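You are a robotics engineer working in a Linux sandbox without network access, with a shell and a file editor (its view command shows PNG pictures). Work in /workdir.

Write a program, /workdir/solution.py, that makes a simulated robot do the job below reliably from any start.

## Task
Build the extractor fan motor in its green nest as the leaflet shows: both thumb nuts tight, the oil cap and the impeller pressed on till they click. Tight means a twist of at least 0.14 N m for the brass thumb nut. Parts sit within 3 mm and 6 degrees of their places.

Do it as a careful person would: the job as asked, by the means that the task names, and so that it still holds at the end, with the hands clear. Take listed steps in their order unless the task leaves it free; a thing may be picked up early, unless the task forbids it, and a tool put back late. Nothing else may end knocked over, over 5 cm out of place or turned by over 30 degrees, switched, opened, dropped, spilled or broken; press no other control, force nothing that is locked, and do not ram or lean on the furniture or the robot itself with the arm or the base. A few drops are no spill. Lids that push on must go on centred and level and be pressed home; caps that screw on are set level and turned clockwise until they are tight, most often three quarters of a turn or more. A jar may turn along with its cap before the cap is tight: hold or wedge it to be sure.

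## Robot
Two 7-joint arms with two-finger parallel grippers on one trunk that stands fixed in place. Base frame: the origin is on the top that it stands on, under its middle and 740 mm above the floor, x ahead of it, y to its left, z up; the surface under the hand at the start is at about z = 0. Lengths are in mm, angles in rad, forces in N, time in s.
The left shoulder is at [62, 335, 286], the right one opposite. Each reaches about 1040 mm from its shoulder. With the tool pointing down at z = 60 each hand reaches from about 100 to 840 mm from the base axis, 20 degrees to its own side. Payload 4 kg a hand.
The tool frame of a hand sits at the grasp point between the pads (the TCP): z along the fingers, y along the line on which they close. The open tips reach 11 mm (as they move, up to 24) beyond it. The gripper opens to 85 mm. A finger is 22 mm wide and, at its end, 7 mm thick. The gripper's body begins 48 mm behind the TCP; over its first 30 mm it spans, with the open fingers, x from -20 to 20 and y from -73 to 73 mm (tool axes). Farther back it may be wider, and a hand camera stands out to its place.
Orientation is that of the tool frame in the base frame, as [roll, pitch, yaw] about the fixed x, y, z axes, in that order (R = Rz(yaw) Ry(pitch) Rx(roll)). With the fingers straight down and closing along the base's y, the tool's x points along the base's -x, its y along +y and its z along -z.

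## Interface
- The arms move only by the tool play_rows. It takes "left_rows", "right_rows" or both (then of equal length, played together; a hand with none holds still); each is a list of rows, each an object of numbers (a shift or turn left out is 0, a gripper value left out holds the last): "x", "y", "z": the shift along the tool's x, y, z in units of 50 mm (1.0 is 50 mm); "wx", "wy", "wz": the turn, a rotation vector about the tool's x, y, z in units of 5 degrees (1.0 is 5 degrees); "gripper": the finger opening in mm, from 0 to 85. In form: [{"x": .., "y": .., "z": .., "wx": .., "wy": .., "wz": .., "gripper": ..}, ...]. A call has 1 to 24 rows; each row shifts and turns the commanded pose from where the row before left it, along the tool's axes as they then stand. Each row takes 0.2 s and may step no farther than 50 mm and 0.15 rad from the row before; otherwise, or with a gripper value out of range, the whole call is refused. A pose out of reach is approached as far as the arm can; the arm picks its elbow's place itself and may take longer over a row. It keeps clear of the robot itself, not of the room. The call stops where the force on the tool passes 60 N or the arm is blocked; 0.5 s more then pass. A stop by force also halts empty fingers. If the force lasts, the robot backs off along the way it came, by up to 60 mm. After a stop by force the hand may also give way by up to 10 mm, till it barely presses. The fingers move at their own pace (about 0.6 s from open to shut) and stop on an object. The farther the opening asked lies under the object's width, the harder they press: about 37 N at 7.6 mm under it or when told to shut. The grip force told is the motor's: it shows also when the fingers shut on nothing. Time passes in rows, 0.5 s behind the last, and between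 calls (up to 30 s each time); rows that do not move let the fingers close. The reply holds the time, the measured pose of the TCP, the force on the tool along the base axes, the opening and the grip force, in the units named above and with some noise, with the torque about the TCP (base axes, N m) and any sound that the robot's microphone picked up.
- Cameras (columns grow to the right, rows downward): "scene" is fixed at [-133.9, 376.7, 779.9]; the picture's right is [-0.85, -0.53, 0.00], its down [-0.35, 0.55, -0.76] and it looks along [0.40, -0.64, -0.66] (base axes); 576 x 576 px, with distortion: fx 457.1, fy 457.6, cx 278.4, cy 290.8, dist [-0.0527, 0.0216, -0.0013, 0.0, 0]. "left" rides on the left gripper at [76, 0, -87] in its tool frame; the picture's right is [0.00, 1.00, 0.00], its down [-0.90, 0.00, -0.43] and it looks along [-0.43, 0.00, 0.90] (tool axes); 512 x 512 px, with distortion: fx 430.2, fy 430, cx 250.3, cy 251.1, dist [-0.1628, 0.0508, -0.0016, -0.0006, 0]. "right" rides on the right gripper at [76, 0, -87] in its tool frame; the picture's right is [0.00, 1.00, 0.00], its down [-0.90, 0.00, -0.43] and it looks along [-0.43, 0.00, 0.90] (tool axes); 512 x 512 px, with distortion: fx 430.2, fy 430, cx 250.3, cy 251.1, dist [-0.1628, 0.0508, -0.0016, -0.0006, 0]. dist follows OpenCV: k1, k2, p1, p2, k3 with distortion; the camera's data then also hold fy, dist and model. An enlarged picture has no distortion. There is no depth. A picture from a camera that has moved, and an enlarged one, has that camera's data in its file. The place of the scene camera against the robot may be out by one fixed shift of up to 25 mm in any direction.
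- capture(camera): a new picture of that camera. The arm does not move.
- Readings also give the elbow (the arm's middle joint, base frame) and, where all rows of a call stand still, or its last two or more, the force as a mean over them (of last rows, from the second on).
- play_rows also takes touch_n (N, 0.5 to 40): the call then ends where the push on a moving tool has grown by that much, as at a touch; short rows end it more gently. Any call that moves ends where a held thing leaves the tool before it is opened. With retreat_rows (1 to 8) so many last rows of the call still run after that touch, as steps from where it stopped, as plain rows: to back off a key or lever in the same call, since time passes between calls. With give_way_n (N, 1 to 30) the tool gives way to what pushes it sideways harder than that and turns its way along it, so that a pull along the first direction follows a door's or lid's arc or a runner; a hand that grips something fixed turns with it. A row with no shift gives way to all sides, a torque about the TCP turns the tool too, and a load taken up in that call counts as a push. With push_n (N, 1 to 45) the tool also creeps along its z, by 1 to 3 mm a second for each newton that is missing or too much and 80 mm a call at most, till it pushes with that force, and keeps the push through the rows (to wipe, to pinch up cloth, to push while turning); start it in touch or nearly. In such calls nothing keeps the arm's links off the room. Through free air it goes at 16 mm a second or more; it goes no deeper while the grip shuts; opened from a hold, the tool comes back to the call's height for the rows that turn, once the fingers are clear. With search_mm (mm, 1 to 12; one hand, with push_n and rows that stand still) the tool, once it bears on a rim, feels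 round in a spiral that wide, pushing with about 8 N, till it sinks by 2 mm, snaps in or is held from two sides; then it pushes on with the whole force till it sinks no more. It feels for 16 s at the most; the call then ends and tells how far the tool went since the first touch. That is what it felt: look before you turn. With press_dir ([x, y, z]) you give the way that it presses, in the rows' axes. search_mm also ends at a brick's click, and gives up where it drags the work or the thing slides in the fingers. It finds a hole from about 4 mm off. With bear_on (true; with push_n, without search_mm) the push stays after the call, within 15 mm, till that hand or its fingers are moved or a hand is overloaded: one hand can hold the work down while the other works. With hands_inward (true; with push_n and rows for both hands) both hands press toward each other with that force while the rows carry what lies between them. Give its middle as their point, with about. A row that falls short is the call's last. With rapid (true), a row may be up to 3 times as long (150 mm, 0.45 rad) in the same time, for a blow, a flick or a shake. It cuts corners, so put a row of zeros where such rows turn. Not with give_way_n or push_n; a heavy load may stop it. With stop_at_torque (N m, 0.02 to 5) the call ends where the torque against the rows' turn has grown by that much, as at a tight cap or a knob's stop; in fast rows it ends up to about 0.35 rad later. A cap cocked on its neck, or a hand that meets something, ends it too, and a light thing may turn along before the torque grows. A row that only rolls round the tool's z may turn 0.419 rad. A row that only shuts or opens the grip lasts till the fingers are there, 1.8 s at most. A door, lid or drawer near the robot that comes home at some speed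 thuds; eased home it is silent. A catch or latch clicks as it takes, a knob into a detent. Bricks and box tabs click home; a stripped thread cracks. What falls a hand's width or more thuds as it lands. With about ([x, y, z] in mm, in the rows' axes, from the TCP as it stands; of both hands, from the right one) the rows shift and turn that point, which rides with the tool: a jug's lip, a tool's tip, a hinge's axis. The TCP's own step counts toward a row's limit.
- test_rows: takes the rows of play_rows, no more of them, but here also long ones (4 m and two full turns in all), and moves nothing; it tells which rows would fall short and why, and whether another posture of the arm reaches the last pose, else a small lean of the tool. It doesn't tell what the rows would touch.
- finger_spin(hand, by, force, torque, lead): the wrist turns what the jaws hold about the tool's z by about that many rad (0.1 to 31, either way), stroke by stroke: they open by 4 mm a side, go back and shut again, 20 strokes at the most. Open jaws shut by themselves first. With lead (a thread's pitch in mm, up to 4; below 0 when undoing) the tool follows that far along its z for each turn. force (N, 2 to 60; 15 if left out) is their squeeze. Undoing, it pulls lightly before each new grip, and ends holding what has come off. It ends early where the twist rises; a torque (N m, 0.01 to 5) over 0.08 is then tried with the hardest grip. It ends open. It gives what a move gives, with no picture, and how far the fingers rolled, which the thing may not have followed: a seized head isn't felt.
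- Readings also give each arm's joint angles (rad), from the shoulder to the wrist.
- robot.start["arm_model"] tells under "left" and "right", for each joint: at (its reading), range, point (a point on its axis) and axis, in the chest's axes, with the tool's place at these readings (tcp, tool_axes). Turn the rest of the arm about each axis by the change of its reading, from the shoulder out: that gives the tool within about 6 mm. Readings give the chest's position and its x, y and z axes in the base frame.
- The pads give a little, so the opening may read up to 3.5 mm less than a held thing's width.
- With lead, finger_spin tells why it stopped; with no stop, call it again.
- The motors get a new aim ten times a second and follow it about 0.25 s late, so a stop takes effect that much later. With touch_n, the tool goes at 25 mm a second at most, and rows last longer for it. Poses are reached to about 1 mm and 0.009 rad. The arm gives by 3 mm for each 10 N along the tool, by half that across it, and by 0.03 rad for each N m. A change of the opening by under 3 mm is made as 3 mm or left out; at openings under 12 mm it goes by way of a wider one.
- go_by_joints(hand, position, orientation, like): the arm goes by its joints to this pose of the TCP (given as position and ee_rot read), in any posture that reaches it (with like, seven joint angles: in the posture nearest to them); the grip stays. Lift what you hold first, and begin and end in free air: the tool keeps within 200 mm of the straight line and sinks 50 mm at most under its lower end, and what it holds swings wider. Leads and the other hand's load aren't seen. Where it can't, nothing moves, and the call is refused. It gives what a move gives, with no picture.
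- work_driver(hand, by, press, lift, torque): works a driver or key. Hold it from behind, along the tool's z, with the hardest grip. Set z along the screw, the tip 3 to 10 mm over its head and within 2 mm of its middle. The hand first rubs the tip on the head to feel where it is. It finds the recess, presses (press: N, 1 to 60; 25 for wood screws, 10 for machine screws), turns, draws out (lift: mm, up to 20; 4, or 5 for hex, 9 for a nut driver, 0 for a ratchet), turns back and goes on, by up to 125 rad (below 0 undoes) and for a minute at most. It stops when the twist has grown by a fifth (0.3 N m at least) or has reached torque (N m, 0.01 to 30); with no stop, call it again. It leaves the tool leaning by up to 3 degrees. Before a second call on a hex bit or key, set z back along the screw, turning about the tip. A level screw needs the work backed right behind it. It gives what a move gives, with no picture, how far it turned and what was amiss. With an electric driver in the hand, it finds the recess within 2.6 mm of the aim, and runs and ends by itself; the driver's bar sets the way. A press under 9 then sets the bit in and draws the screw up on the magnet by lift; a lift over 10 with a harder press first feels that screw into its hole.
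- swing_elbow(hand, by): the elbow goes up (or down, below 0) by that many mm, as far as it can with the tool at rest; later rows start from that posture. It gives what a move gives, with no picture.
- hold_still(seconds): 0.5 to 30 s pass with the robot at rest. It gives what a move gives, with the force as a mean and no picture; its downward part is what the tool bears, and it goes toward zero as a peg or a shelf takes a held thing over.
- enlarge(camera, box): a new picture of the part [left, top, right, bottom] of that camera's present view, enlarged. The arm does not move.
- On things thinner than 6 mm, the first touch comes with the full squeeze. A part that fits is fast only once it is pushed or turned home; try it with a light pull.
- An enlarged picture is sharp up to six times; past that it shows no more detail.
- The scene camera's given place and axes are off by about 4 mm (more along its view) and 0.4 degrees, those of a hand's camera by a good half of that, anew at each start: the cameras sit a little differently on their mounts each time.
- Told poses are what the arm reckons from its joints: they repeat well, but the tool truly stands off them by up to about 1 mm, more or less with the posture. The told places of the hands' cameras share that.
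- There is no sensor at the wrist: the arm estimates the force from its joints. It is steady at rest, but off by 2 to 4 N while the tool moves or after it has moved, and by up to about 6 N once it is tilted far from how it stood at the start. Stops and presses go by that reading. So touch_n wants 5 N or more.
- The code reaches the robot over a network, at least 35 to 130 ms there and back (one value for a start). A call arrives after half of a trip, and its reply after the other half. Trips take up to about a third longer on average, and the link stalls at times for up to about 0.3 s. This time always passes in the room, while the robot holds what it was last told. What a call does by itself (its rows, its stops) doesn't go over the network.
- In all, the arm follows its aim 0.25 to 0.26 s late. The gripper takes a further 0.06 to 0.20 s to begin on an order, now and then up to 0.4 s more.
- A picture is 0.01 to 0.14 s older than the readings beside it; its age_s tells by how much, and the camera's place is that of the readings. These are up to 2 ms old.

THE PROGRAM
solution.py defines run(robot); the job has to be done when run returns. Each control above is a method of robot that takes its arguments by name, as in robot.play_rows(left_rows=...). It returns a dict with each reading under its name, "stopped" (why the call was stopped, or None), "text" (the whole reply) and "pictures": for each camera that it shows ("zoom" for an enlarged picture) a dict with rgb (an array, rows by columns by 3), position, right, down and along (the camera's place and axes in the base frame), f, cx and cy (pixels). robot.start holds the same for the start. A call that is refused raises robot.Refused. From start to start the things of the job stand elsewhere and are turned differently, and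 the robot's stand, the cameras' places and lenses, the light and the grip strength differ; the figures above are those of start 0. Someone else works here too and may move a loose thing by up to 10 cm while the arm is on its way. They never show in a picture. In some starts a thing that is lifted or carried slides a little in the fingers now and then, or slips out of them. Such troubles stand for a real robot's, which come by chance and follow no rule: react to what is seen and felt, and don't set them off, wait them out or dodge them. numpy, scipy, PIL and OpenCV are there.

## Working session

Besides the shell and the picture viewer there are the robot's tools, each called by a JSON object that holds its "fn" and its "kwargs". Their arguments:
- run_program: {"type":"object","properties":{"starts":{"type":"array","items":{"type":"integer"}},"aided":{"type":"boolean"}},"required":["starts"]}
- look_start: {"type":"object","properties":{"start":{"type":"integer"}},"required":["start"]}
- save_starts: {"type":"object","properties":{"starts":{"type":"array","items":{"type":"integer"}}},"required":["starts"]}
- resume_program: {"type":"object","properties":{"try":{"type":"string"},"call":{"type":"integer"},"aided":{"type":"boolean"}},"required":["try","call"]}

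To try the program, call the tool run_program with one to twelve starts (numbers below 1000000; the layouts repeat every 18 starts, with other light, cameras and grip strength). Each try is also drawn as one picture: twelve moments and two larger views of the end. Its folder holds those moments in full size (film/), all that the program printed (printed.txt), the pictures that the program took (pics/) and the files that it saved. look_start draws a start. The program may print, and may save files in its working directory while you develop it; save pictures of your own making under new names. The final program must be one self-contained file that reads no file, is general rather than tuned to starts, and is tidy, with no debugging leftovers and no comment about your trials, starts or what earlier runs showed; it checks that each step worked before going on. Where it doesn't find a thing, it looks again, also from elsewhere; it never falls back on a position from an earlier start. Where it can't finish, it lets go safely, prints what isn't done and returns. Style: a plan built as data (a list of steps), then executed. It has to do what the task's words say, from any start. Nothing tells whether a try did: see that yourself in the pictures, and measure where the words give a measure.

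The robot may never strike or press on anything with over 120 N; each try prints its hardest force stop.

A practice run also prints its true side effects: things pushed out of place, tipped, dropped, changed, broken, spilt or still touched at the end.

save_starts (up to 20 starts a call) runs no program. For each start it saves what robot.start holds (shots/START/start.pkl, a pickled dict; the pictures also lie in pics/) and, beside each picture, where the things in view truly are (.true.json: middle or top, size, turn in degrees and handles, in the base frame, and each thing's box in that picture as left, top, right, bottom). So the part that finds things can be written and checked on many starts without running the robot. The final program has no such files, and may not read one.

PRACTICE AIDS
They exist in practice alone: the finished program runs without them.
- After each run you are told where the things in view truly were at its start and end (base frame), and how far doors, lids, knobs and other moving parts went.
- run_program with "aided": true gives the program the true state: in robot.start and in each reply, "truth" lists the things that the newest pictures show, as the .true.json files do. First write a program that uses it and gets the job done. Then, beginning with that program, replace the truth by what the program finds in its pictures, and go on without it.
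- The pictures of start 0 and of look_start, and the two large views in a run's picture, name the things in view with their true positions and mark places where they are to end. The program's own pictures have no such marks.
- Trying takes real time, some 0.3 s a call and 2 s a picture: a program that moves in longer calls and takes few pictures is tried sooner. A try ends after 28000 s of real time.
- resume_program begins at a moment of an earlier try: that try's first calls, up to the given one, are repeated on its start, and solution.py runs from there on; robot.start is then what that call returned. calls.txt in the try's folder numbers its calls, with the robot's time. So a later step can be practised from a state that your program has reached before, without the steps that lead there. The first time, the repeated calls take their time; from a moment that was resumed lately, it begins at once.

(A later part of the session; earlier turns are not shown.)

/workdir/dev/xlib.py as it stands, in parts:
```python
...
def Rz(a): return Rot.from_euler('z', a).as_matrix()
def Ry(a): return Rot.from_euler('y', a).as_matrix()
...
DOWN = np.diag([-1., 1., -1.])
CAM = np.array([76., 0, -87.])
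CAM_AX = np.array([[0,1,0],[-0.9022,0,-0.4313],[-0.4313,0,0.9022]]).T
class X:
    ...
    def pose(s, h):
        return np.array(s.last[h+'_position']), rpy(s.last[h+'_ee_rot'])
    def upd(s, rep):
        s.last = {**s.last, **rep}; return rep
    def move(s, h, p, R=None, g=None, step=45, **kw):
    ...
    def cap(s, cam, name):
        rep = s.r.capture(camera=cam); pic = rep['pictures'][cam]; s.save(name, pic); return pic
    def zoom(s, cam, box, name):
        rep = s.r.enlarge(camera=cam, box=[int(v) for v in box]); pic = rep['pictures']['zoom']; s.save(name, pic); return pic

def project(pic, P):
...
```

{"fn": "run_program", "kwargs": {"starts": [0], "aided": true}}

```text
start 0: the program ran to its end; ended at 8 s after 5 calls; force stops 0; side effects: none; picture: runs/002_start0/film.png
truly, at the start (base frame, mm): studded bracket middle [230.0, 68.0, 36.0], turned 180.0 degrees; bronze bush middle [345.0, 81.0, 9.0], turned 72.0 degrees; stator core middle [280.0, -47.0, 8.0], turned -59.0 degrees; field coil middle [50.0, -160.0, 17.0], turned 110.0 degrees; small cage rotor middle [499.0, -333.0, 48.0], turned -114.0 degrees; shaft spacer middle [344.0, -300.0, 5.0], turned 107.0 degrees; bridge bracket middle [170.0, -193.0, 14.0], turned 86.0 degrees; bronze bush middle [178.0, -66.0, 9.0], turned 2.0 degrees; felt oil ring middle [380.0, -34.0, 4.0], turned 169.0 degrees; brass thumb nut middle [267.0, -268.0, 10.0], turned 167.0 degrees; brass thumb nut middle [432.0, -258.0, 10.0], turned 49.0 degrees; oil cap middle [236.0, -223.0, 10.0], turned -115.0 degrees; impeller middle [464.0, 6.0, 12.0], turned -167.0 degrees; extractor motor leaflet middle [642.0, -124.0, 133.0], turned -93.0 degrees; rotor block middle [470.0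, -105.0, 10.0], turned -90.0 degrees; yellow duster middle [471.0, -728.0, 21.0], its own corners [[562.0, -643.0, 1.0], [478.0, -707.0, 2.0], [534.0, -849.0, 1.0], [363.0, -685.0, 1.0]], 25% lying open
truly, at the end (base frame, mm): studded bracket middle [230.0, 68.0, 36.0], turned 180.0 degrees; bronze bush middle [345.0, 81.0, 9.0], turned 72.0 degrees; stator core middle [280.0, -47.0, 8.0], turned -59.0 degrees; field coil middle [50.0, -160.0, 17.0], turned 110.0 degrees; small cage rotor middle [499.0, -333.0, 48.0], turned -114.0 degrees; shaft spacer middle [344.0, -300.0, 5.0], turned 107.0 degrees; bridge bracket middle [170.0, -193.0, 14.0], turned 86.0 degrees; bronze bush middle [178.0, -66.0, 9.0], turned 2.0 degrees; felt oil ring middle [380.0, -34.0, 4.0], turned 169.0 degrees; brass thumb nut middle [267.0, -268.0, 10.0], turned 167.0 degrees; brass thumb nut middle [432.0, -258.0, 10.0], turned 49.0 degrees; oil cap middle [236.0, -223.0, 10.0], turned -115.0 degrees; impeller middle [464.0, 6.0, 12.0], turned -167.0 degrees; extractor motor leaflet middle [642.0, -124.0, 133.0], turned -93.0 degrees; rotor block middle [470.0, -105.0, 10.0], turned -90.0 degrees; domed wire guard middle [355.0, 227.0, 30.0], turned -90.0 degrees
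t: 2.8
left_position: [400.4, 299.3, 349.8]
left_ee_rot: [3.141, 0.0, 3.141]
left_ft_force: [-0.5, 0.4, 0.7]
left_ft_torque: [-0.02, -0.16, -0.01]
left_grip_width: 85.1
left_gripper_force: 0.0
left_joint angles: [-0.14, 0.084, -0.248, 1.637, 0.021, 1.424, 3.032]
left_elbow: [92.0, 340.0, 705.1]
right_position: [459.2, -516.0, 348.6]
right_ee_rot: [-3.14, 0.003, 3.14]
right_ft_force: [0.5, 0.1, 0.2]
right_ft_torque: [-0.01, 0.09, 0.0]
right_grip_width: 85.1
right_gripper_force: 0.1
right_joint angles: [0.129, 0.365, 0.85, 1.381, -0.272, 1.511, -2.44]
right_elbow: [214.1, -317.8, 676.9]
left joints allow a turn about the tool's z of: [0.0, -6.109]
chest position: [-0.1, -0.1, 285.7]
chest axes: [[1.0, 0.0, 0.0], [0.0, 1.0, 0.0], [0.0, 0.0, 1.0]]
dict_keys(['stopped', 'text', 't', 'left_position', 'left_ee_rot', 'left_ft_force', 'left_ft_torque', 'left_grip_width', 'left_gripper_force', 'left_joint angles', 'left_elbow', 'right_position', 'right_ee_rot', 'right_ft_force', 'right_ft_torque', 'right_grip_width', 'right_gripper_force', 'right_joint angles', 'right_elbow', "left joints allow a turn about the tool's z of", 'chest position', 'chest axes', 'truth', 'pictures']) dict_keys([])
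t: 7.4
left_position: [400.4, 299.6, 349.8]
left_ee_rot: [3.141, 0.0, -3.14]
left_ft_force: [-0.5, 0.4, 0.7]
left_ft_torque: [-0.02, -0.15, -0.01]
left_grip_width: 85.1
left_gripper_force: 0.0
left_joint angles: [-0.14, 0.082, -0.246, 1.637, 0.021, 1.424, 3.032]
left_elbow: [92.0, 340.0, 705.1]
right_position: [437.7, -124.4, 330.3]
right_ee_rot: [3.136, 0.48, 3.136]
right_ft_force: [1.7, 1.0, 1.4]
right_ft_torque: [-0.04, 0.31, -0.23]
right_grip_width: 85.1
right_gripper_force: 0.1
right_joint angles: [1.862, 0.749, 2.039, 1.894, -0.791, 1.168, -2.854]
right_elbow: [-10.1, -46.9, 590.0]
right joints allow a turn about the tool's z of: [0.524, -6.283]
chest position: [-0.1, -0.1, 285.7]
chest axes: [[1.0, 0.0, 0.0], [0.0, 1.0, 0.0], [0.0, 0.0, 1.0]]
3.82 times; it has an f, cx and cy of its own {'position': array([ 331.2, -125.2,  372.2]), 'right': array([3.e-04, 1.e+00, 7.e-03]), 'down': array([ 0.6023, -0.0057,  0.7983]), 'along': array([ 0.7983,  0.004 , -0.6023]), 'f': 1645.4, 'cx': 597.3, 'cy': 600.3, 'age_s': 0.045, 'rgb': (512, 512, 3)} 0.4429001808166504
```

```bash
cd /workdir; ls -R runs/002_start0; cat runs/002_start0/calls.txt; ls
```

```text
runs/002_start0:
calls.txt
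film
film.png
leaf.pkl
pics
printed.txt
solution.py

runs/002_start0/film:
00_0s.png
01_0s.png
02_0s.png
03_7s.png
04_7s.png
05_7s.png
06_7s.png
07_7s.png
08_7s.png
09_8s.png
10_8s.png
11_8s.png

runs/002_start0/pics:
000_left.json
000_left.png
000_right.json
000_right.png
000_scene.json
000_scene.png
005_right.json
005_right.png
006_zoom.json
006_zoom.png
1 2.8 s play_rows
2 4.0 s play_rows
3 7.4 s play_rows
4 7.5 s capture
5 7.6 s enlarge
dev
pics
runs
shots
solution.py
start0
tmp
```

View /workdir/runs/002_start0/film.png

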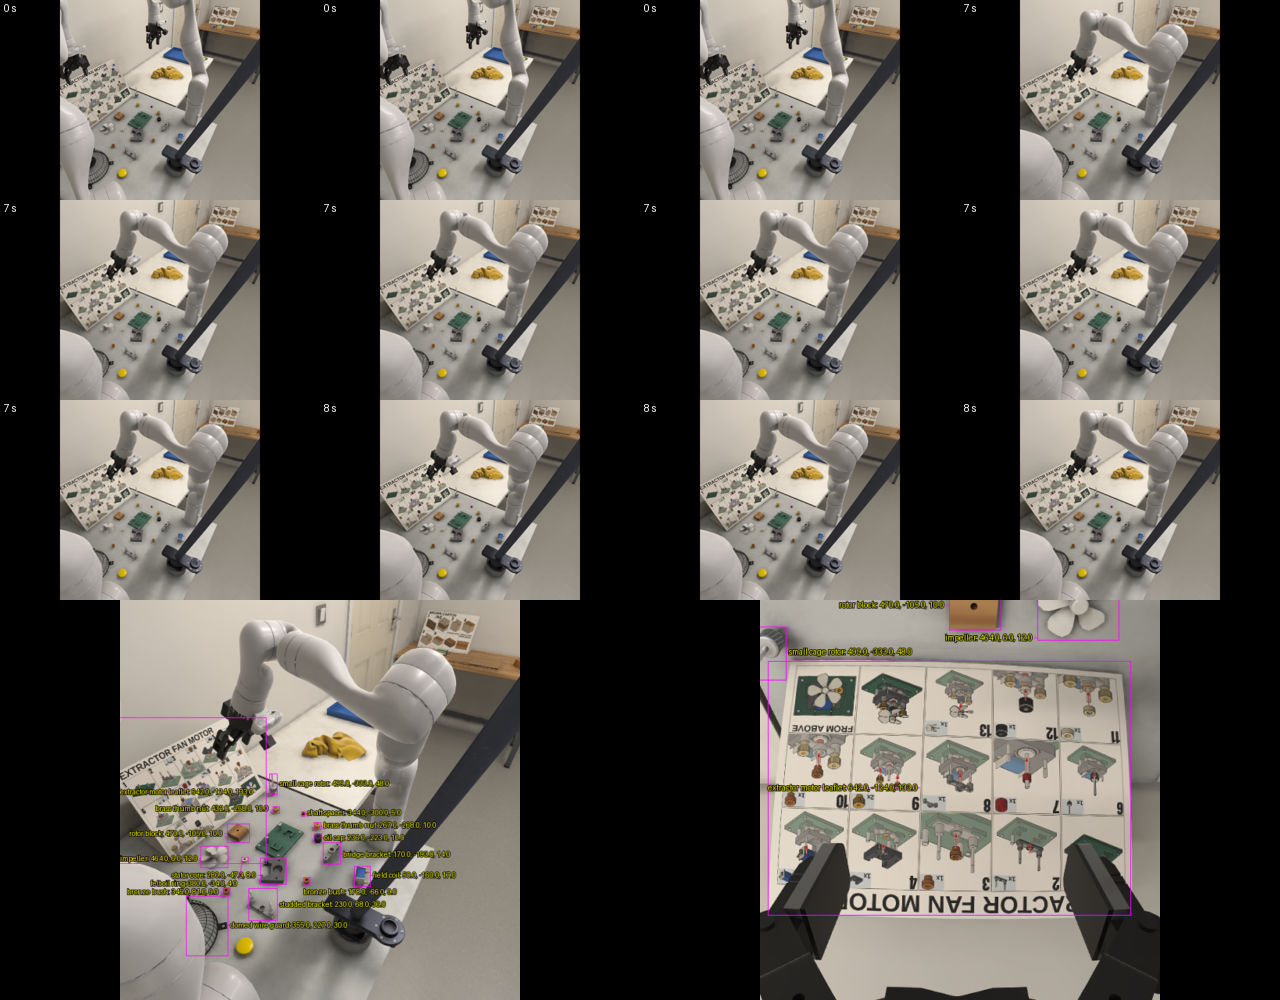

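```bash
cd /workdir; cat > dev/e2.py <<'EOF'
def run(robot):
    x = X(robot)
    rep = x.move('left', [400, 300, 350], DOWN)
    R = Ry(-np.radians(28)) @ DOWN
    cam = np.array([330, -124, 370.])
    x.move('right', [450, -400, 350], DOWN)
    rep = x.move('right', cam - R @ CAM, R)
    k=0
    for j,(y,xs) in enumerate([(128,[422,340,253,168,83]),(228,[425,340,253,165,75])]):
        for i,u in enumerate(xs):
            x.zoom('right',[u-55,y-55,u+55,y+55],f'p{2-j}{i}')
    R = Ry(-np.radians(42)) @ DOWN
    rep = x.move('right', cam - R @ CAM, R)
    x.cap('right','leaf')
    y=218
    for i,u in enumerate([425,340,253,165,75]):
        x.zoom('right',[u-58,y-58,u+58,y+58],f'p0{i}')
EOF
cat dev/xlib.py dev/e2.py > solution.py
```

```text
(no output)
```

{"fn": "run_program", "kwargs": {"starts": [0], "aided": true}}

```text
start 0: the program ran to its end; ended at 11 s after 20 calls; force stops 0; side effects: none; picture: runs/003_start0/film.png
truly, at the start (base frame, mm): studded bracket middle [230.0, 68.0, 36.0], turned 180.0 degrees; bronze bush middle [345.0, 81.0, 9.0], turned 72.0 degrees; stator core middle [280.0, -47.0, 8.0], turned -59.0 degrees; field coil middle [50.0, -160.0, 17.0], turned 110.0 degrees; small cage rotor middle [499.0, -333.0, 48.0], turned -114.0 degrees; shaft spacer middle [344.0, -300.0, 5.0], turned 107.0 degrees; bridge bracket middle [170.0, -193.0, 14.0], turned 86.0 degrees; bronze bush middle [178.0, -66.0, 9.0], turned 2.0 degrees; felt oil ring middle [380.0, -34.0, 4.0], turned 169.0 degrees; brass thumb nut middle [267.0, -268.0, 10.0], turned 167.0 degrees; brass thumb nut middle [432.0, -258.0, 10.0], turned 49.0 degrees; oil cap middle [236.0, -223.0, 10.0], turned -115.0 degrees; impeller middle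 [464.0, 6.0, 12.0], turned -167.0 degrees; extractor motor leaflet middle [642.0, -124.0, 133.0], turned -93.0 degrees; rotor block middle [470.0, -105.0, 10.0], turned -90.0 degrees; yellow duster middle [471.0, -728.0, 21.0], its own corners [[562.0, -643.0, 1.0], [478.0, -707.0, 2.0], [534.0, -849.0, 1.0], [363.0, -685.0, 1.0]], 25% lying open
truly, at the end (base frame, mm): studded bracket middle [230.0, 68.0, 36.0], turned 180.0 degrees; bronze bush middle [345.0, 81.0, 9.0], turned 72.0 degrees; stator core middle [280.0, -47.0, 8.0], turned -59.0 degrees; field coil middle [50.0, -160.0, 17.0], turned 110.0 degrees; small cage rotor middle [499.0, -333.0, 48.0], turned -114.0 degrees; shaft spacer middle [344.0, -300.0, 5.0], turned 107.0 degrees; bridge bracket middle [170.0, -193.0, 14.0], turned 86.0 degrees; bronze bush middle [178.0, -66.0, 9.0], turned 2.0 degrees; felt oil ring middle [380.0, -34.0, 4.0], turned 169.0 degrees; brass thumb nut middle [267.0, -268.0, 10.0], turned 167.0 degrees; brass thumb nut middle [432.0, -258.0, 10.0], turned 49.0 degrees; oil cap middle [236.0, -223.0, 10.0], turned -115.0 degrees; impeller middle [464.0, 6.0, 12.0], turned -167.0 degrees; domed wire guard middle [355.0, 227.0, 30.0], turned -90.0 degrees; extractor motor leaflet middle [642.0, -124.0, 133.0], turned -93.0 degrees; small fan motor middle [511.0, 320.0, 60.0], turned -90.0 degrees
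```

```bash
cd /workdir; python3 -c "
import pickle,numpy as np,cv2,glob
d=sorted(glob.glob('runs/*_start0'))[-1]
ims=[pickle.load(open(f'{d}/p{j}{i}.pkl','rb'))['rgb'][::-1,::-1,::-1] for j in range(3) for i in range(5)]
cv2.imwrite('tmp/leafA.png',np.vstack([np.hstack(ims[0:3]),np.hstack(ims[3:6])]))
cv2.imwrite('tmp/leafB.png',np.vstack([np.hstack(ims[6:9]),np.hstack(ims[9:12]),np.hstack(ims[12:15])]))
"
```

```text
(no output)
```

View /workdir/tmp/leafA.png

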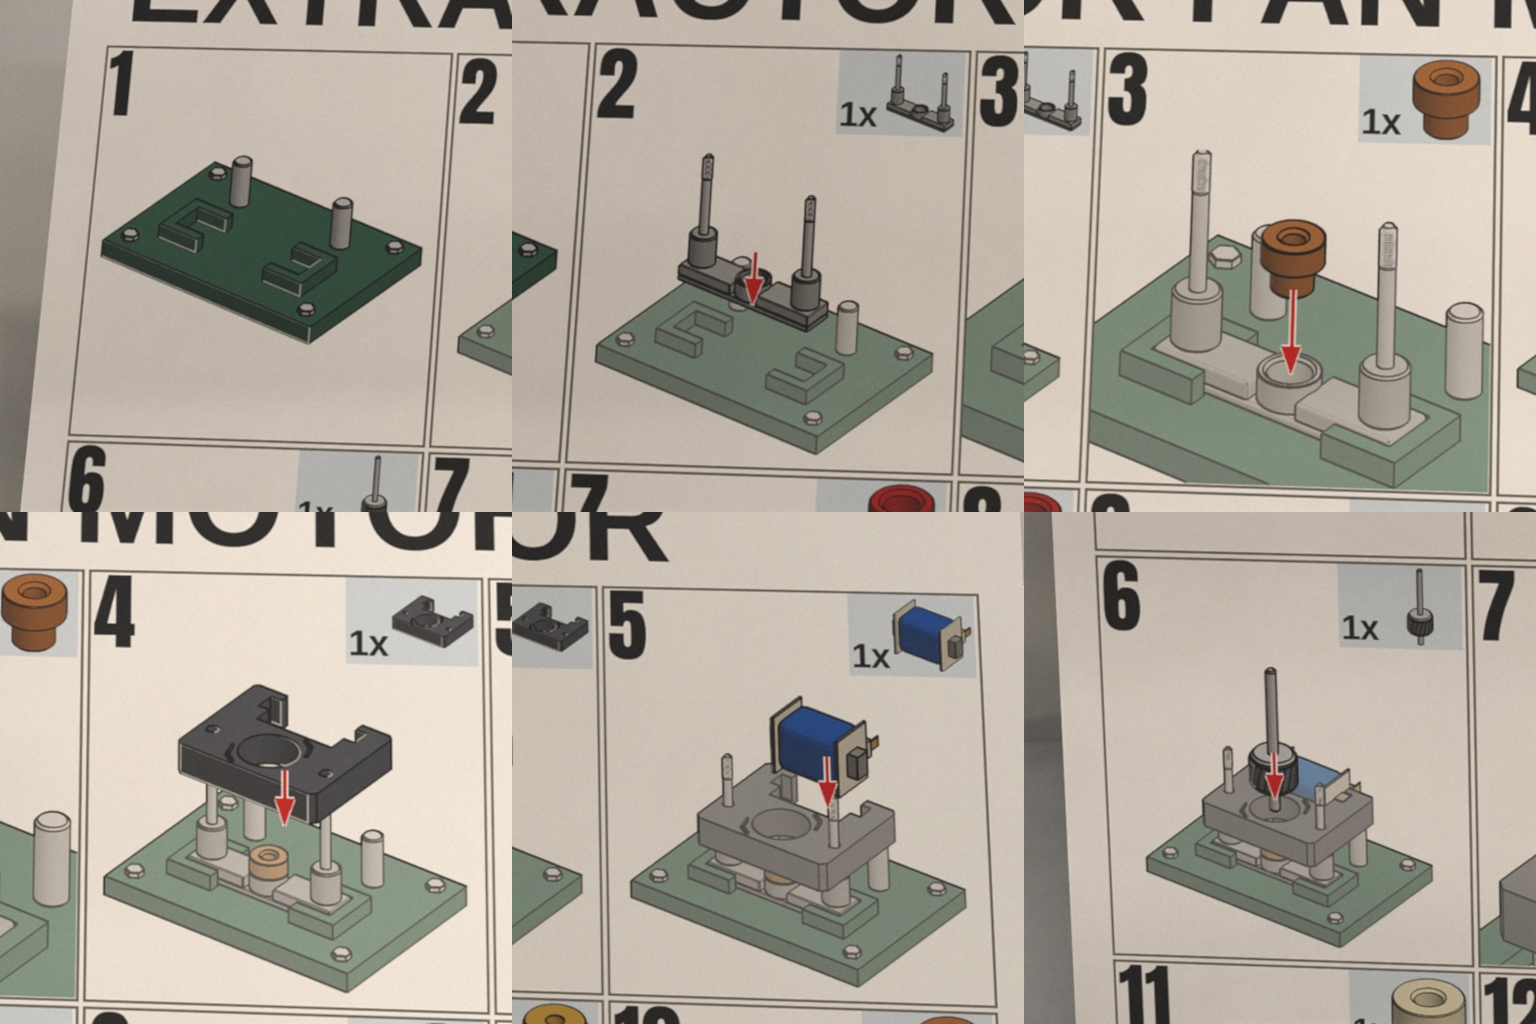

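View /workdir/tmp/leafB.png

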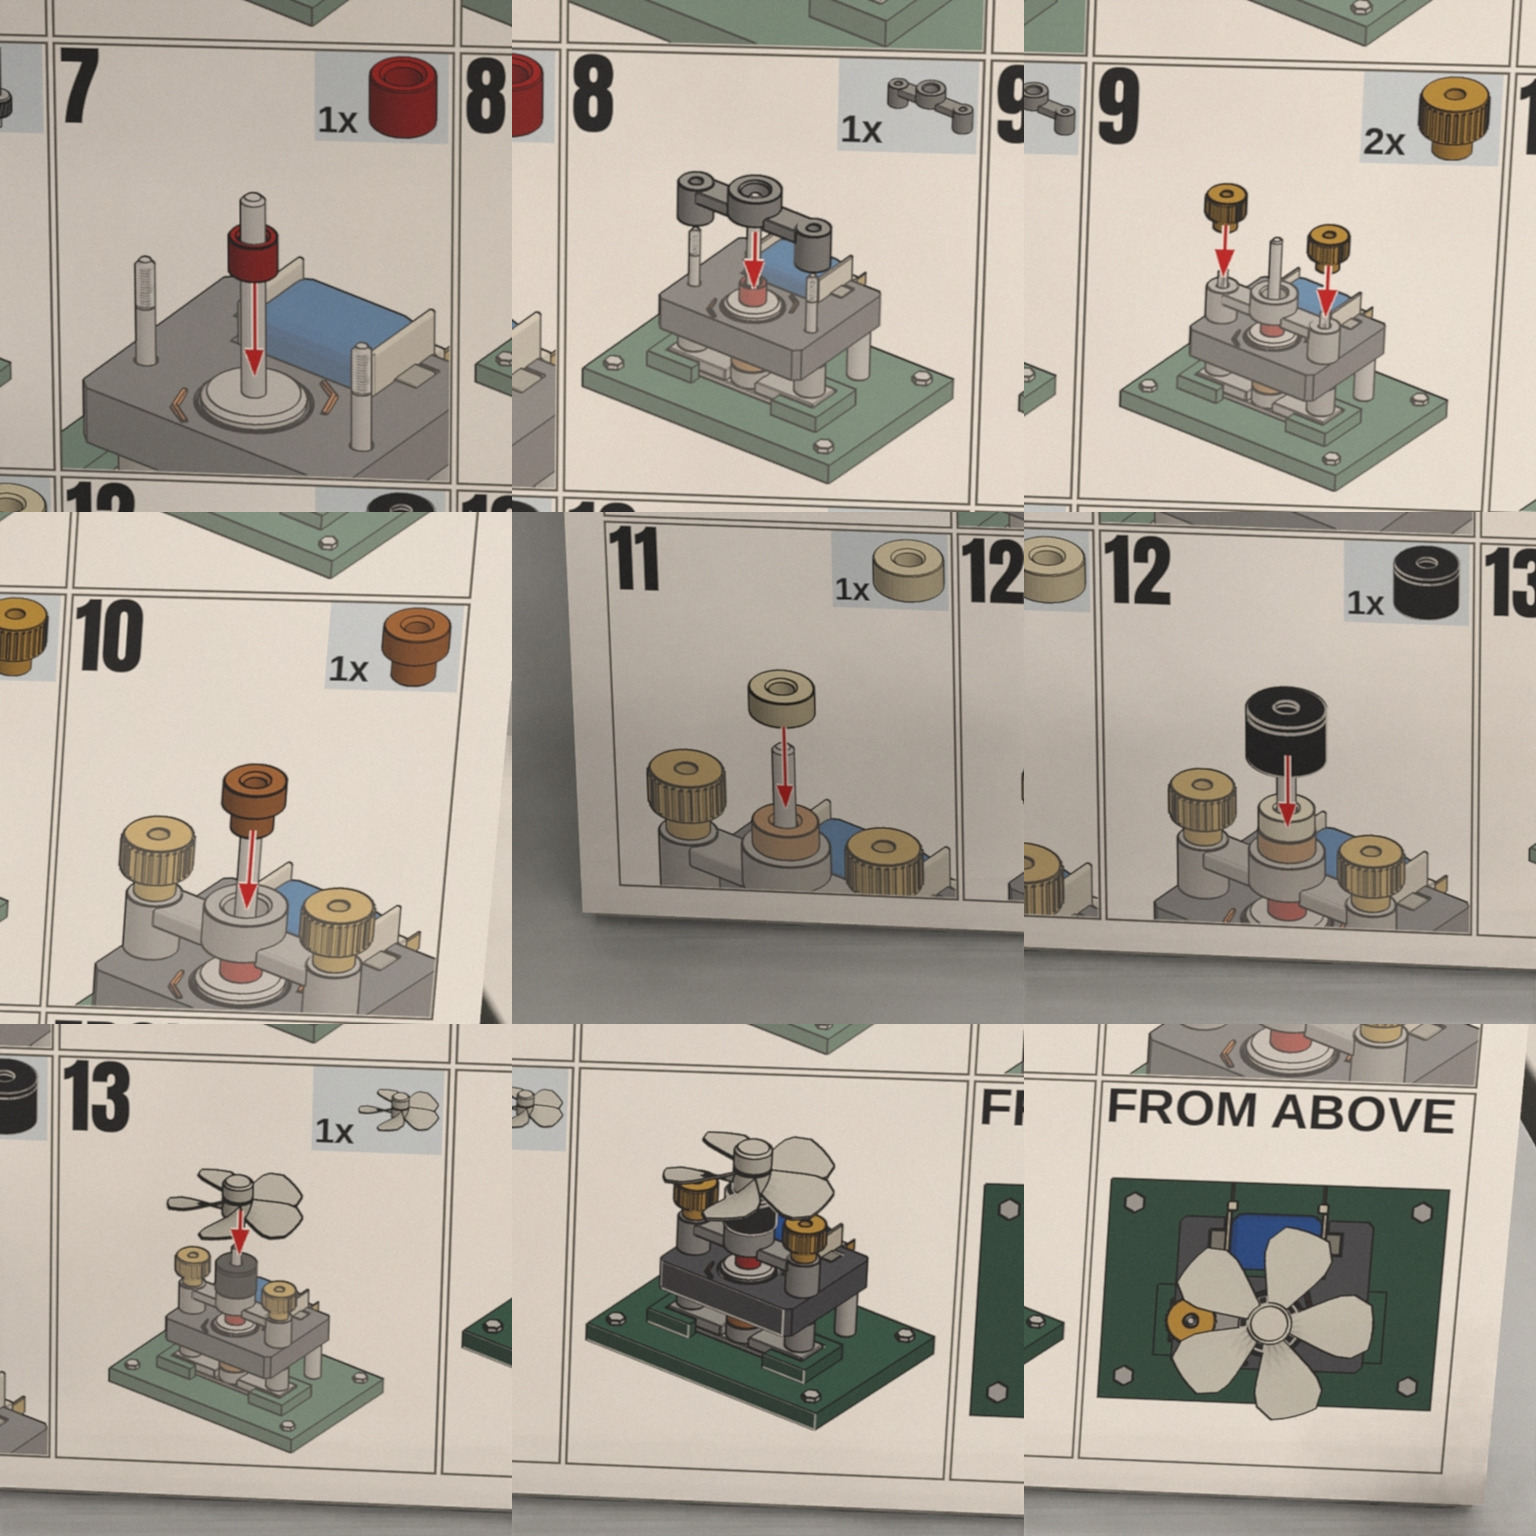

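```bash
cd /workdir
cat >> dev/xlib.py <<'EOF'

def look_pose(target, dist, tilt, az):
    """camera at dist from target, tilt from vertical (rad), standing at azimuth az from the target"""
    R = Rz(az - np.pi) @ Ry(-(tilt - np.arcsin(0.4313))) @ DOWN
    along = R @ CAM_AX[:, 2]
    cam = np.array(target, float) - along*dist
    return cam - R @ CAM, R

def zoom_at(x, h, P, mm, name):
    p, R = x.pose(h)
    A = R @ CAM_AX
    pic = dict(position=p+R@CAM, right=A[:,0], down=A[:,1], along=A[:,2], f=430.2, cx=250.3, cy=251.1)
    u, v = project(pic, P)[0]
    r = mm/2*430/((np.array(P)-pic['position'])@pic['along'])
    return x.zoom(h, [u-r, v-r, u+r, v+r], name)
EOF
cat > dev/e3.py <<'EOF'
def run(robot):
    x = X(robot)
    print(robot.start['truth'][:2])
    rep = x.move('left', [400, 400, 350], DOWN)
    x.move('right', [400, -400, 300], Rz(np.radians(60))@DOWN)
    T = dict(nest=([355,-175,8],140), bracket=([230,68,15],100), bush=([345,81,9],34), core=([280,-47,16],100), rotor=([499,-333,30],100), spacer=([344,-300,5],34), bridge=([170,-193,18],100), felt=([380,-34,4],34), nut=([432,-258,10],34), cap=([236,-223,10],36), imp=([464,6,12],100), coil=([50,-160,17],70))
    for name,(P,mm) in T.items():
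        az0 = np.arctan2(P[1]+330, P[0]-60)
        for k,(d,tilt,daz) in enumerate([(230,0,-100),(210,35,-120),(210,35,-60)] if name in('rotor','imp') else [(230,0,-60),(190,45,-60),(190,45,30)]):
            if name=='rotor': d+=50
            p,R = look_pose(P,d,np.radians(tilt),az0+np.radians(daz))
            p0,R0=x.pose('right')
            x.move('right',[p0[0],p0[1],max(p0[2],170)])
            x.move('right',[p[0],p[1],max(p[2],170)],R)
            rep=x.move('right',p,R)
            print(name,k,np.round(p),rep['right_position'],rep['right_joint angles'],rep['stopped'])
            zoom_at(x,'right',P,mm,f'{name}{k}')
EOF
cat dev/xlib.py dev/e3.py > solution.py
```

```text
(no output)
```

{"fn": "run_program", "kwargs": {"starts": [0], "aided": true}}

```text
start 0: the program crashed; ended at 105 s after 90 calls; force stops 0; side effects: none; picture: runs/004_start0/film.png
truly, at the start (base frame, mm): studded bracket middle [230.0, 68.0, 36.0], turned 180.0 degrees; bronze bush middle [345.0, 81.0, 9.0], turned 72.0 degrees; stator core middle [280.0, -47.0, 8.0], turned -59.0 degrees; field coil middle [50.0, -160.0, 17.0], turned 110.0 degrees; small cage rotor middle [499.0, -333.0, 48.0], turned -114.0 degrees; shaft spacer middle [344.0, -300.0, 5.0], turned 107.0 degrees; bridge bracket middle [170.0, -193.0, 14.0], turned 86.0 degrees; bronze bush middle [178.0, -66.0, 9.0], turned 2.0 degrees; felt oil ring middle [380.0, -34.0, 4.0], turned 169.0 degrees; brass thumb nut middle [267.0, -268.0, 10.0], turned 167.0 degrees; brass thumb nut middle [432.0, -258.0, 10.0], turned 49.0 degrees; oil cap middle [236.0, -223.0, 10.0], turned -115.0 degrees; impeller middle [464.0, 6.0, 12.0], turned -167.0 degrees; extractor motor leaflet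 middle [642.0, -124.0, 133.0], turned -93.0 degrees; rotor block middle [470.0, -105.0, 10.0], turned -90.0 degrees; yellow duster middle [471.0, -728.0, 21.0], its own corners [[562.0, -643.0, 1.0], [478.0, -707.0, 2.0], [534.0, -849.0, 1.0], [363.0, -685.0, 1.0]], 25% lying open
truly, at the end (base frame, mm): studded bracket middle [230.0, 68.0, 36.0], turned 180.0 degrees; bronze bush middle [345.0, 81.0, 9.0], turned 72.0 degrees; stator core middle [280.0, -47.0, 8.0], turned -59.0 degrees; field coil middle [50.0, -160.0, 17.0], turned 110.0 degrees; small cage rotor middle [499.0, -333.0, 48.0], turned -114.0 degrees; shaft spacer middle [344.0, -300.0, 5.0], turned 107.0 degrees; bridge bracket middle [170.0, -193.0, 14.0], turned 86.0 degrees; bronze bush middle [178.0, -66.0, 9.0], turned 2.0 degrees; felt oil ring middle [380.0, -34.0, 4.0], turned 169.0 degrees; brass thumb nut middle [267.0, -268.0, 10.0], turned 167.0 degrees; brass thumb nut middle [432.0, -258.0, 10.0], turned 49.0 degrees; oil cap middle [236.0, -223.0, 10.0], turned -115.0 degrees; impeller middle [464.0, 6.0, 12.0], turned -167.0 degrees; rotor block middle [470.0, -105.0, 10.0], turned -90.0 degrees; small fan motor middle [511.0, 320.0, 60.0], turned -90.0 degrees; domed wire guard middle [355.0, 227.0, 30.0], turned -90.0 degrees
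1, -1.744] None
bush 1 [379.  78.  87.] [378.5, 77.9, 86.5] [0.648, 0.89, -0.209, 1.292, -0.11, 1.199, -0.838] None
bush 2 [348. 115.  87.] [347.6, 114.4, 86.6] [0.895, 1.004, -0.41, 1.091, 0.447, 1.452, 0.168] None
core 0 [249. -43. 135.] [249.0, -42.9, 134.9] [1.6, 0.354, 0.281, 2.238, 0.621, 0.618, -1.997] None
core 1 [313. -52.  94.] [313.0, -52.4, 93.4] [0.539, 0.627, -0.136, 1.836, -0.204, 0.934, -0.654] None
core 2 [285. -14.  94.] [285.3, -13.4, 94.7] [0.798, 0.721, -0.391, 1.689, 0.382, 1.136, 0.063] None
rotor 0 [ 505. -302.  199.] [489.1, -281.0, 196.7] [-0.288, 1.162, -1.595, 1.541, 1.213, 2.049, 3.06] None
rotor 1 [ 469. -385.  170.] [467.8, -380.5, 170.2] [-0.82, 1.573, -2.22, 1.88, 1.372, 2.039, 3.063] None
rotor 2 [ 529. -385.  170.] [467.1, -379.3, 170.2] [-0.819, 1.573, -2.22, 1.881, 1.37, 2.037, 3.06] None
spacer 0 [ 326. -275.  124.] [449.6, -365.7, 167.1] [-0.778, 1.543, -2.194, 1.95, 1.344, 2.047, 3.06] None
spacer 1 [ 364. -327.   83.] [447.7, -363.5, 169.6] [-0.777, 1.536, -2.197, 1.953, 1.332, 2.046, 3.056] None
spacer 2 [ 371. -280.   83.] [445.8, -362.5, 169.5] [-0.777, 1.536, -2.197, 1.958, 1.328, 2.044, 3.058] None
bridge 0 [ 139. -188.  137.] [248.9, -247.3, 171.3] [-0.213, 0.972, -2.133, 2.531, 0.909, 1.646, 3.061] None
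bridge 1 [ 203. -198.   96.] [237.4, -235.2, 170.0] [-0.086, 1.274, -2.361, 2.48, 0.808, 1.901, 3.056] None
bridge 2 [ 175. -160.   96.] [237.3, -235.2, 170.0] [-0.086, 1.276, -2.361, 2.48, 0.808, 1.901, 3.056] None
felt 0 [350. -25. 123.] [261.1, -185.6, 168.6] [0.115, 1.351, -2.255, 2.382, 0.941, 2.054, 3.058] None
Traceback (most recent call last):
  File "solution.py", line 84, in run
    zoom_at(x,'right',P,mm,f'{name}{k}')
    ~~~~~~~^^^^^^^^^^^^^^^^^^^^^^^^^^^^^
  File "solution.py", line 67, in zoom_at
    return x.zoom(h, [u-r, v-r, u+r, v+r], name)
           ~~~~~~^^^^^^^^^^^^^^^^^^^^^^^^^^^^^^^
  File "solution.py", line 42, in zoom
    rep = s.r.enlarge(camera=cam, box=[int(v) for v in box]); pic = rep['pictures']['zoom']; s.save(name, pic); return pic
Refused: -59 is not a number from 0 to 512
```

```bash
cd /workdir; cat runs/004_start0/printed.txt | cut -c1-400 | head -3
```

```text
[{'name': 'studded bracket', 'centre': [230.0, 68.0, 36.0], 'size': [80.0, 18.0, 71.0], 'yaw': 180.0, 'tilt': 0, 'foot_top_z': [0.0, 71.0]}, {'name': 'bronze bush', 'centre': [345.0, 81.0, 9.0], 'size': [17.0, 17.0, 17.0], 'yaw': 72.0, 'tilt': 0, 'foot_top_z': [0.0, 17.0]}]
nest 0 [ 329. -158.  127.] [328.8, -157.0, 126.7] [1.037, 0.339, 0.047, 2.307, 0.773, 0.639, -2.215] None
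nest 1 [ 384. -193.   86.] [383.3, -192.8, 85.5] [0.016, 0.621, -0.255, 1.916, -0.126, 0.866, -0.716] None
```

```bash
cd /workdir; cat > dev/mont.py <<'EOF'
import sys,pickle,numpy as np,cv2,os
def mont(files,out,cols=3,size=512,flip=True,label=True):
    ims=[]
    for f in files:
        if isinstance(f,np.ndarray): im=f
        elif f.endswith('.pkl'):
            im=pickle.load(open(f,'rb'))['rgb'][:,:,::-1]
            if flip: im=im[::-1,::-1]
        else: im=cv2.imread(f)
        im=cv2.resize(np.ascontiguousarray(im),(size,size),interpolation=cv2.INTER_AREA)
        if label and isinstance(f,str): cv2.putText(im,os.path.basename(f)[:-4],(4,14),0,0.45,(0,0,255),1)
        ims.append(im)
    while len(ims)%cols: ims.append(np.zeros_like(ims[0]))
    cv2.imwrite(out,np.vstack([np.hstack(ims[i:i+cols]) for i in range(0,len(ims),cols)]))
if __name__=='__main__':
    mont(sys.argv[4:],sys.argv[1],int(sys.argv[2]),int(sys.argv[3]))
EOF
cd runs/004_start0; python3 ../../dev/mont.py ../../tmp/m.png 3 512 nest?.pkl bracket?.pkl core?.pkl
```

```text
(no output)
```

View /workdir/tmp/m.png

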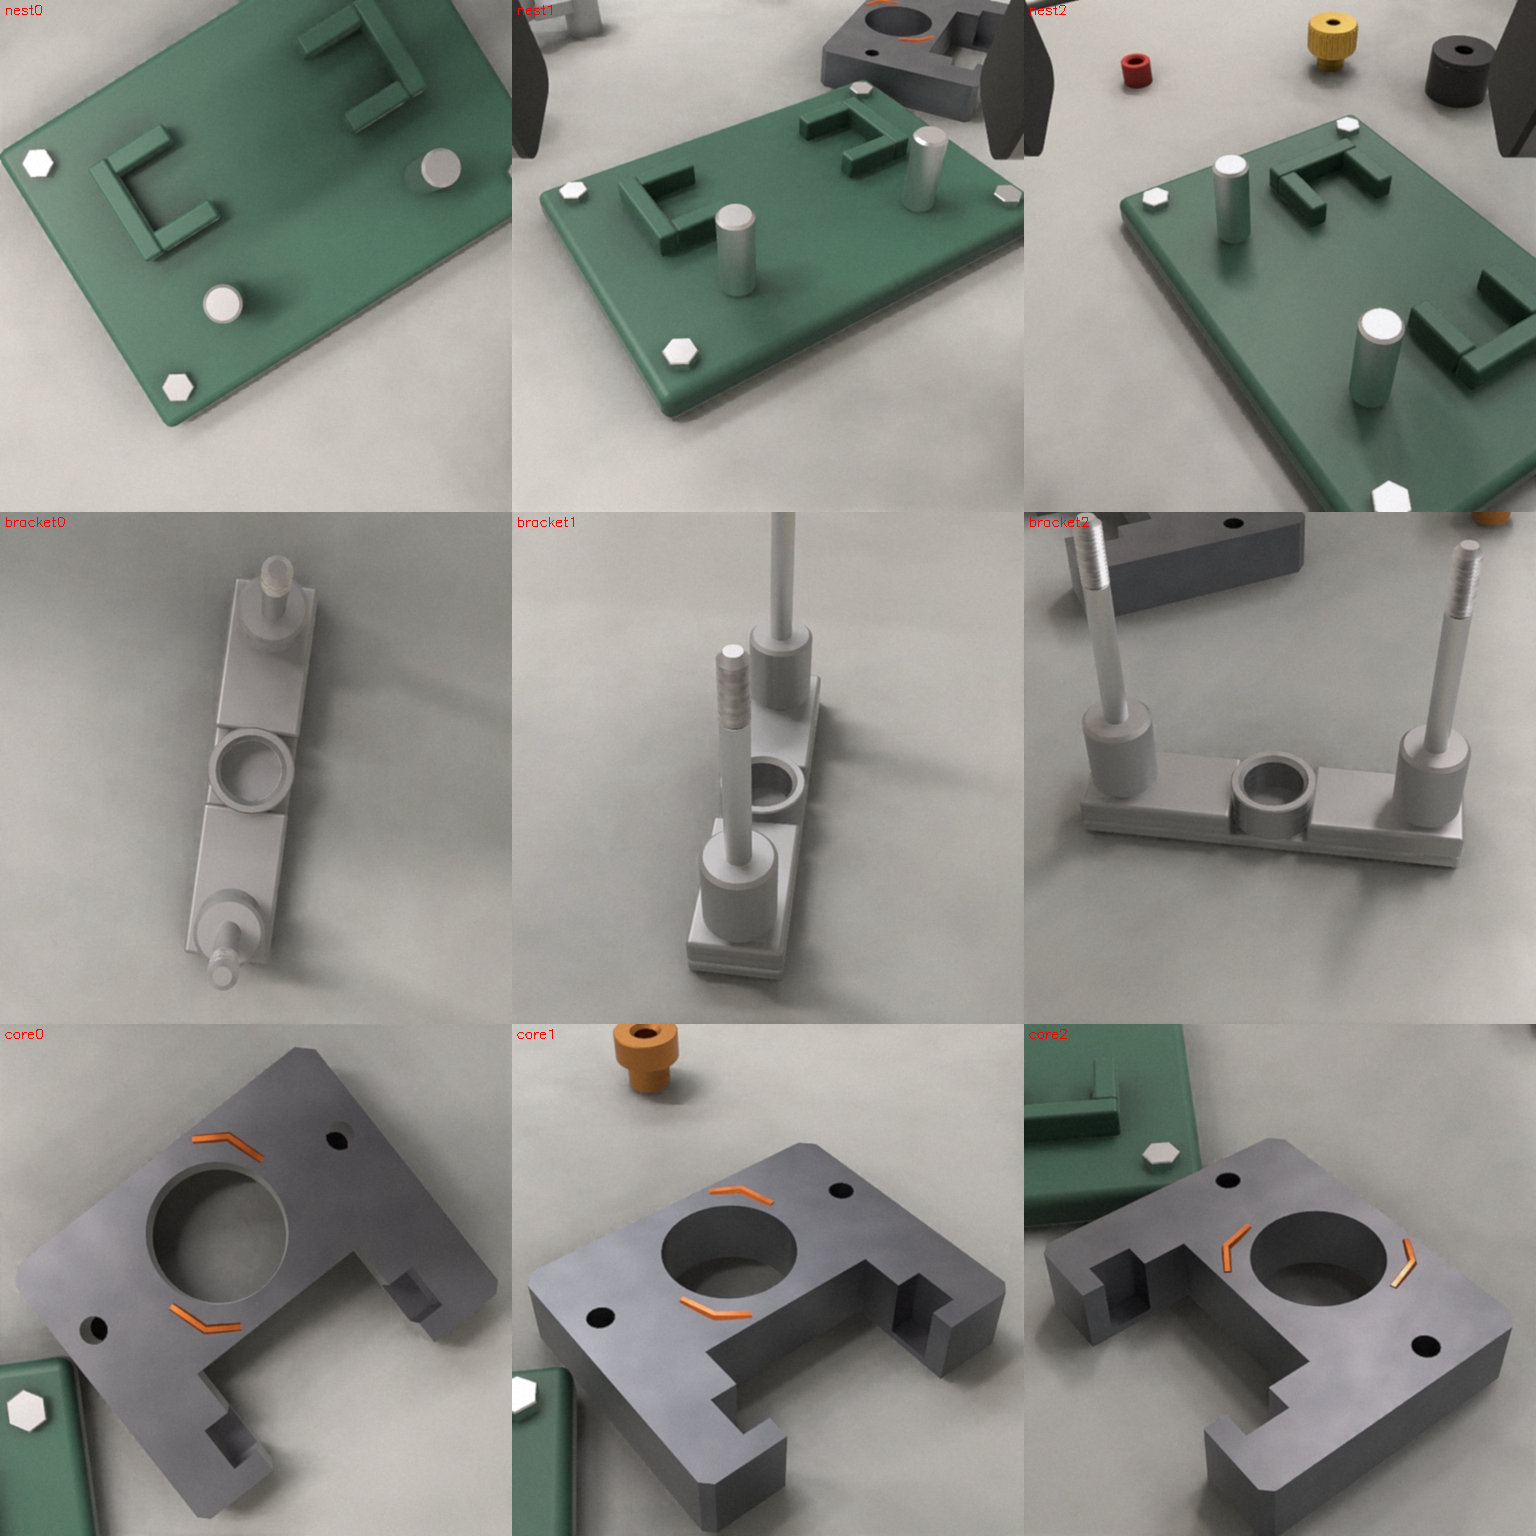

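```bash
cd /workdir; python3 -c "
import pickle,numpy as np
from scipy.spatial.transform import Rotation as Rot
np.set_printoptions(precision=3,suppress=True)
for s in (0,5,10):
  d=pickle.load(open(f'shots/{s}/start.pkl','rb'))
  for h in ('left','right'):
    m=d['arm_model'][h]
    R=np.eye(3);t=np.zeros(3);P=[];A=[]
    for p,a,q in zip(m['point'],m['axis'],m['at']):
        p=np.array(p);a=np.array(a)/np.linalg.norm(a)
        P.append(R@p+t);A.append(R@a)
        Ri=Rot.from_rotvec(-q*a).as_matrix()
        t=t+R@(p-Ri@p);R=R@Ri
    if s==0: print(h);print(np.hstack([np.array(P)+d['chest position'],A]))
    print(R@m['tcp']+t+d['chest position'],(R@np.array(m['tool_axes'])).ravel(), np.array(m['tcp'])+d['chest position']-d[h+'_position'])
"; grep -v '^\[' runs/004_start0/printed.txt | head -9
```

```text
left
[[  59.9    329.9    157.4      0.       0.      -1.   ]
 [  59.874  335.313  285.7     -0.       1.       0.   ]
 [  59.86   341.626  496.166   -0.       0.       1.   ]
 [  59.882  335.227  706.475   -0.       1.       0.   ]
 [  59.812  328.885  914.973   -0.       0.       1.   ]
 [  59.834  328.717 1020.808    0.       1.       0.   ]
 [  59.842  328.53  1188.208   -0.      -0.       1.   ]]
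[  59.823  328.536 1330.308] [-1. -0. -0.  0. -1. -0. -0. -0.  1.] [-0.1  0.1 -0.1]
right
[[  59.9   -330.1    157.4      0.       0.       1.   ]
 [  59.914 -335.446  285.7     -0.       1.       0.   ]
 [  59.921 -341.855  496.098    0.      -0.      -1.   ]
 [  59.869 -335.517  706.48    -0.       1.       0.   ]
 [  59.808 -329.168  914.928    0.       0.      -1.   ]
 [  59.79  -328.977 1020.822   -0.       1.      -0.   ]
 [  59.789 -328.808 1188.323    0.      -0.      -1.   ]]
[  59.761 -328.764 1330.324] [-1.     0.    -0.006 -0.    -1.     0.    -0.006  0.     1.   ] [-0.3 -0.2 -0. ]
[  60.003  328.374 1330.529] [-1.  0.  0. -0. -1.  0.  0.  0.  1.] [ 0.  -0.4  0.2]
[  60.105 -328.893 1330.635] [-1.    -0.    -0.002  0.    -1.     0.    -0.002  0.     1.   ] [-0.4 -0.2 -0. ]
[  60.081  328.664 1330.459] [-1.    -0.    -0.003  0.    -1.     0.    -0.003  0.     1.   ] [0.  0.1 0. ]
[  60.141 -328.545 1330.467] [-1.     0.    -0.001 -0.    -1.    -0.    -0.001 -0.     1.   ] [0.  0.2 0.1]
nest 0 [ 329. -158.  127.] [328.8, -157.0, 126.7] [1.037, 0.339, 0.047, 2.307, 0.773, 0.639, -2.215] None
nest 1 [ 384. -193.   86.] [383.3, -192.8, 85.5] [0.016, 0.621, -0.255, 1.916, -0.126, 0.866, -0.716] None
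nest 2 [ 373. -146.   86.] [374.1, -147.0, 86.6] [0.309, 0.723, -0.497, 1.778, 0.463, 1.103, -0.035] None
bracket 0 [199.  64. 134.] [198.7, 63.9, 133.1] [1.765, 0.469, 0.284, 2.033, 0.538, 0.648, -1.819] None
bracket 1 [263.  72.  93.] [263.9, 71.5, 93.1] [0.819, 0.752, -0.188, 1.566, -0.14, 1.066, -0.766] None
bracket 2 [226. 101.  93.] [226.4, 101.3, 92.4] [1.059, 0.864, -0.421, 1.395, 0.428, 1.304, 0.101] None
bush 0 [314.  84. 128.] [313.4, 83.9, 127.6] [1.417, 0.579, 0.182, 1.824, 0.525, 0.721, -1.744] None
bush 1 [379.  78.  87.] [378.5, 77.9, 86.5] [0.648, 0.89, -0.209, 1.292, -0.11, 1.199, -0.838] None
bush 2 [348. 115.  87.] [347.6, 114.4, 86.6] [0.895, 1.004, -0.41, 1.091, 0.447, 1.452, 0.168] None
```

```bash
cd /workdir; cat >> dev/xlib.py <<'EOF'

BASE = dict(left=np.array([60.,330,285.7]), right=np.array([60.,-330,285.7]))
LIM = np.array([3.054,2.199,3.054,2.53,3.054,2.042,3.054])
def ik(h, p, R):
    L1,L2,L3 = 420.8,314.3,309.5
    w = np.array(p)-L3*R[:,2]-BASE[h]
    a1 = math.atan2(w[1],w[0]); r = math.hypot(w[0],w[1])
    c = (r*r+w[2]**2-L1*L1-L2*L2)/(2*L1*L2)
    if abs(c)>1: return None
    q4 = math.acos(c); q2 = math.atan2(r,w[2])-math.atan2(L2*math.sin(q4),L1+L2*c)
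    M = (Rz(a1)@Ry(q2+q4)).T@R@Rz(np.pi)
    a5,q6,a7 = Rot.from_matrix(M).as_euler('ZYZ')
    s = 1 if h=='right' else -1
    q = np.array([s*a1,q2,0,q4,-s*a5,q6,-s*a7])
    return q if np.all(np.abs(q)<LIM-0.05) else None
def goj(x,h,p,R):
    q = ik(h,p,R); assert q is not None,(h,p)
    t=time.time()
    rep = x.upd(x.r.go_by_joints(hand=h,position=[float(v) for v in p],orientation=[float(v) for v in Rot.from_matrix(R).as_euler('xyz')],like=[float(v) for v in q]))
    x.dq=np.round(np.array(rep[h+'_joint angles'])-q,3); x.dt=time.time()-t
    return rep
def visit(x,h,p,R,safe=170):
    p0,R0=x.pose(h)
    if p0[2]<safe-5: x.move(h,[p0[0],p0[1],safe])
    rep=goj(x,h,[p[0],p[1],max(p[2],safe)],R)
    if p[2]<safe: rep=x.move(h,p,R)
    return rep
EOF
cat > dev/e3.py <<'EOF'
def run(robot):
    x = X(robot)
    goj(x,'left',[400,400,350],Rz(np.pi)@DOWN)
    print(x.last['text'])
    T = dict(bush=([345,81,9],34,'right'), rotor=([499,-333,30],100,'right'), spacer=([344,-300,5],34,'right'), felt=([380,-34,4],34,'right'), nut=([432,-258,10],34,'right'), imp=([464,6,12],100,'right'), cap=([236,-223,10],36,'left'),bridge=([170,-193,18],100,'left'),  coil=([50,-160,17],70,'left'))
    for name,(P,mm,h) in T.items():
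        if name=='cap': visit(x,'right',[300,-650,300],Rz(np.pi*.75)@DOWN)
        az0 = np.arctan2(P[1]-BASE[h][1], P[0]-60)
        views=[(230,0,90),(190,45,90),(190,45,180+20)]
        if name in('rotor','imp'): views=[(230,0,120),(210,50,150),(210,40,-150)]
        if name=='coil': views=[(230,0,90),(190,45,90),(190,45,150)]
        if name=='cap': views=[(230,0,90),(190,45,90),(190,45,-110)]
        if name=='bridge': views=[(230,0,90),(190,45,90),(190,45,150)]
        for k,(d,tilt,daz) in enumerate(views):
            if name=='rotor': d+=50
            p,R = look_pose(P,d,np.radians(tilt),az0+np.radians(daz))
            try: rep=visit(x,h,p,R)
            except Exception as e: print(name,k,'ERR',e); continue
            print(name,k,np.round(rep[h+'_position']-p,1),x.dq,round(x.dt,1),rep['t'],rep['stopped'])
            zoom_at(x,h,P,mm,f'{name}{k}')
EOF
cat dev/xlib.py dev/e3.py > solution.py
```

```text
(no output)
```

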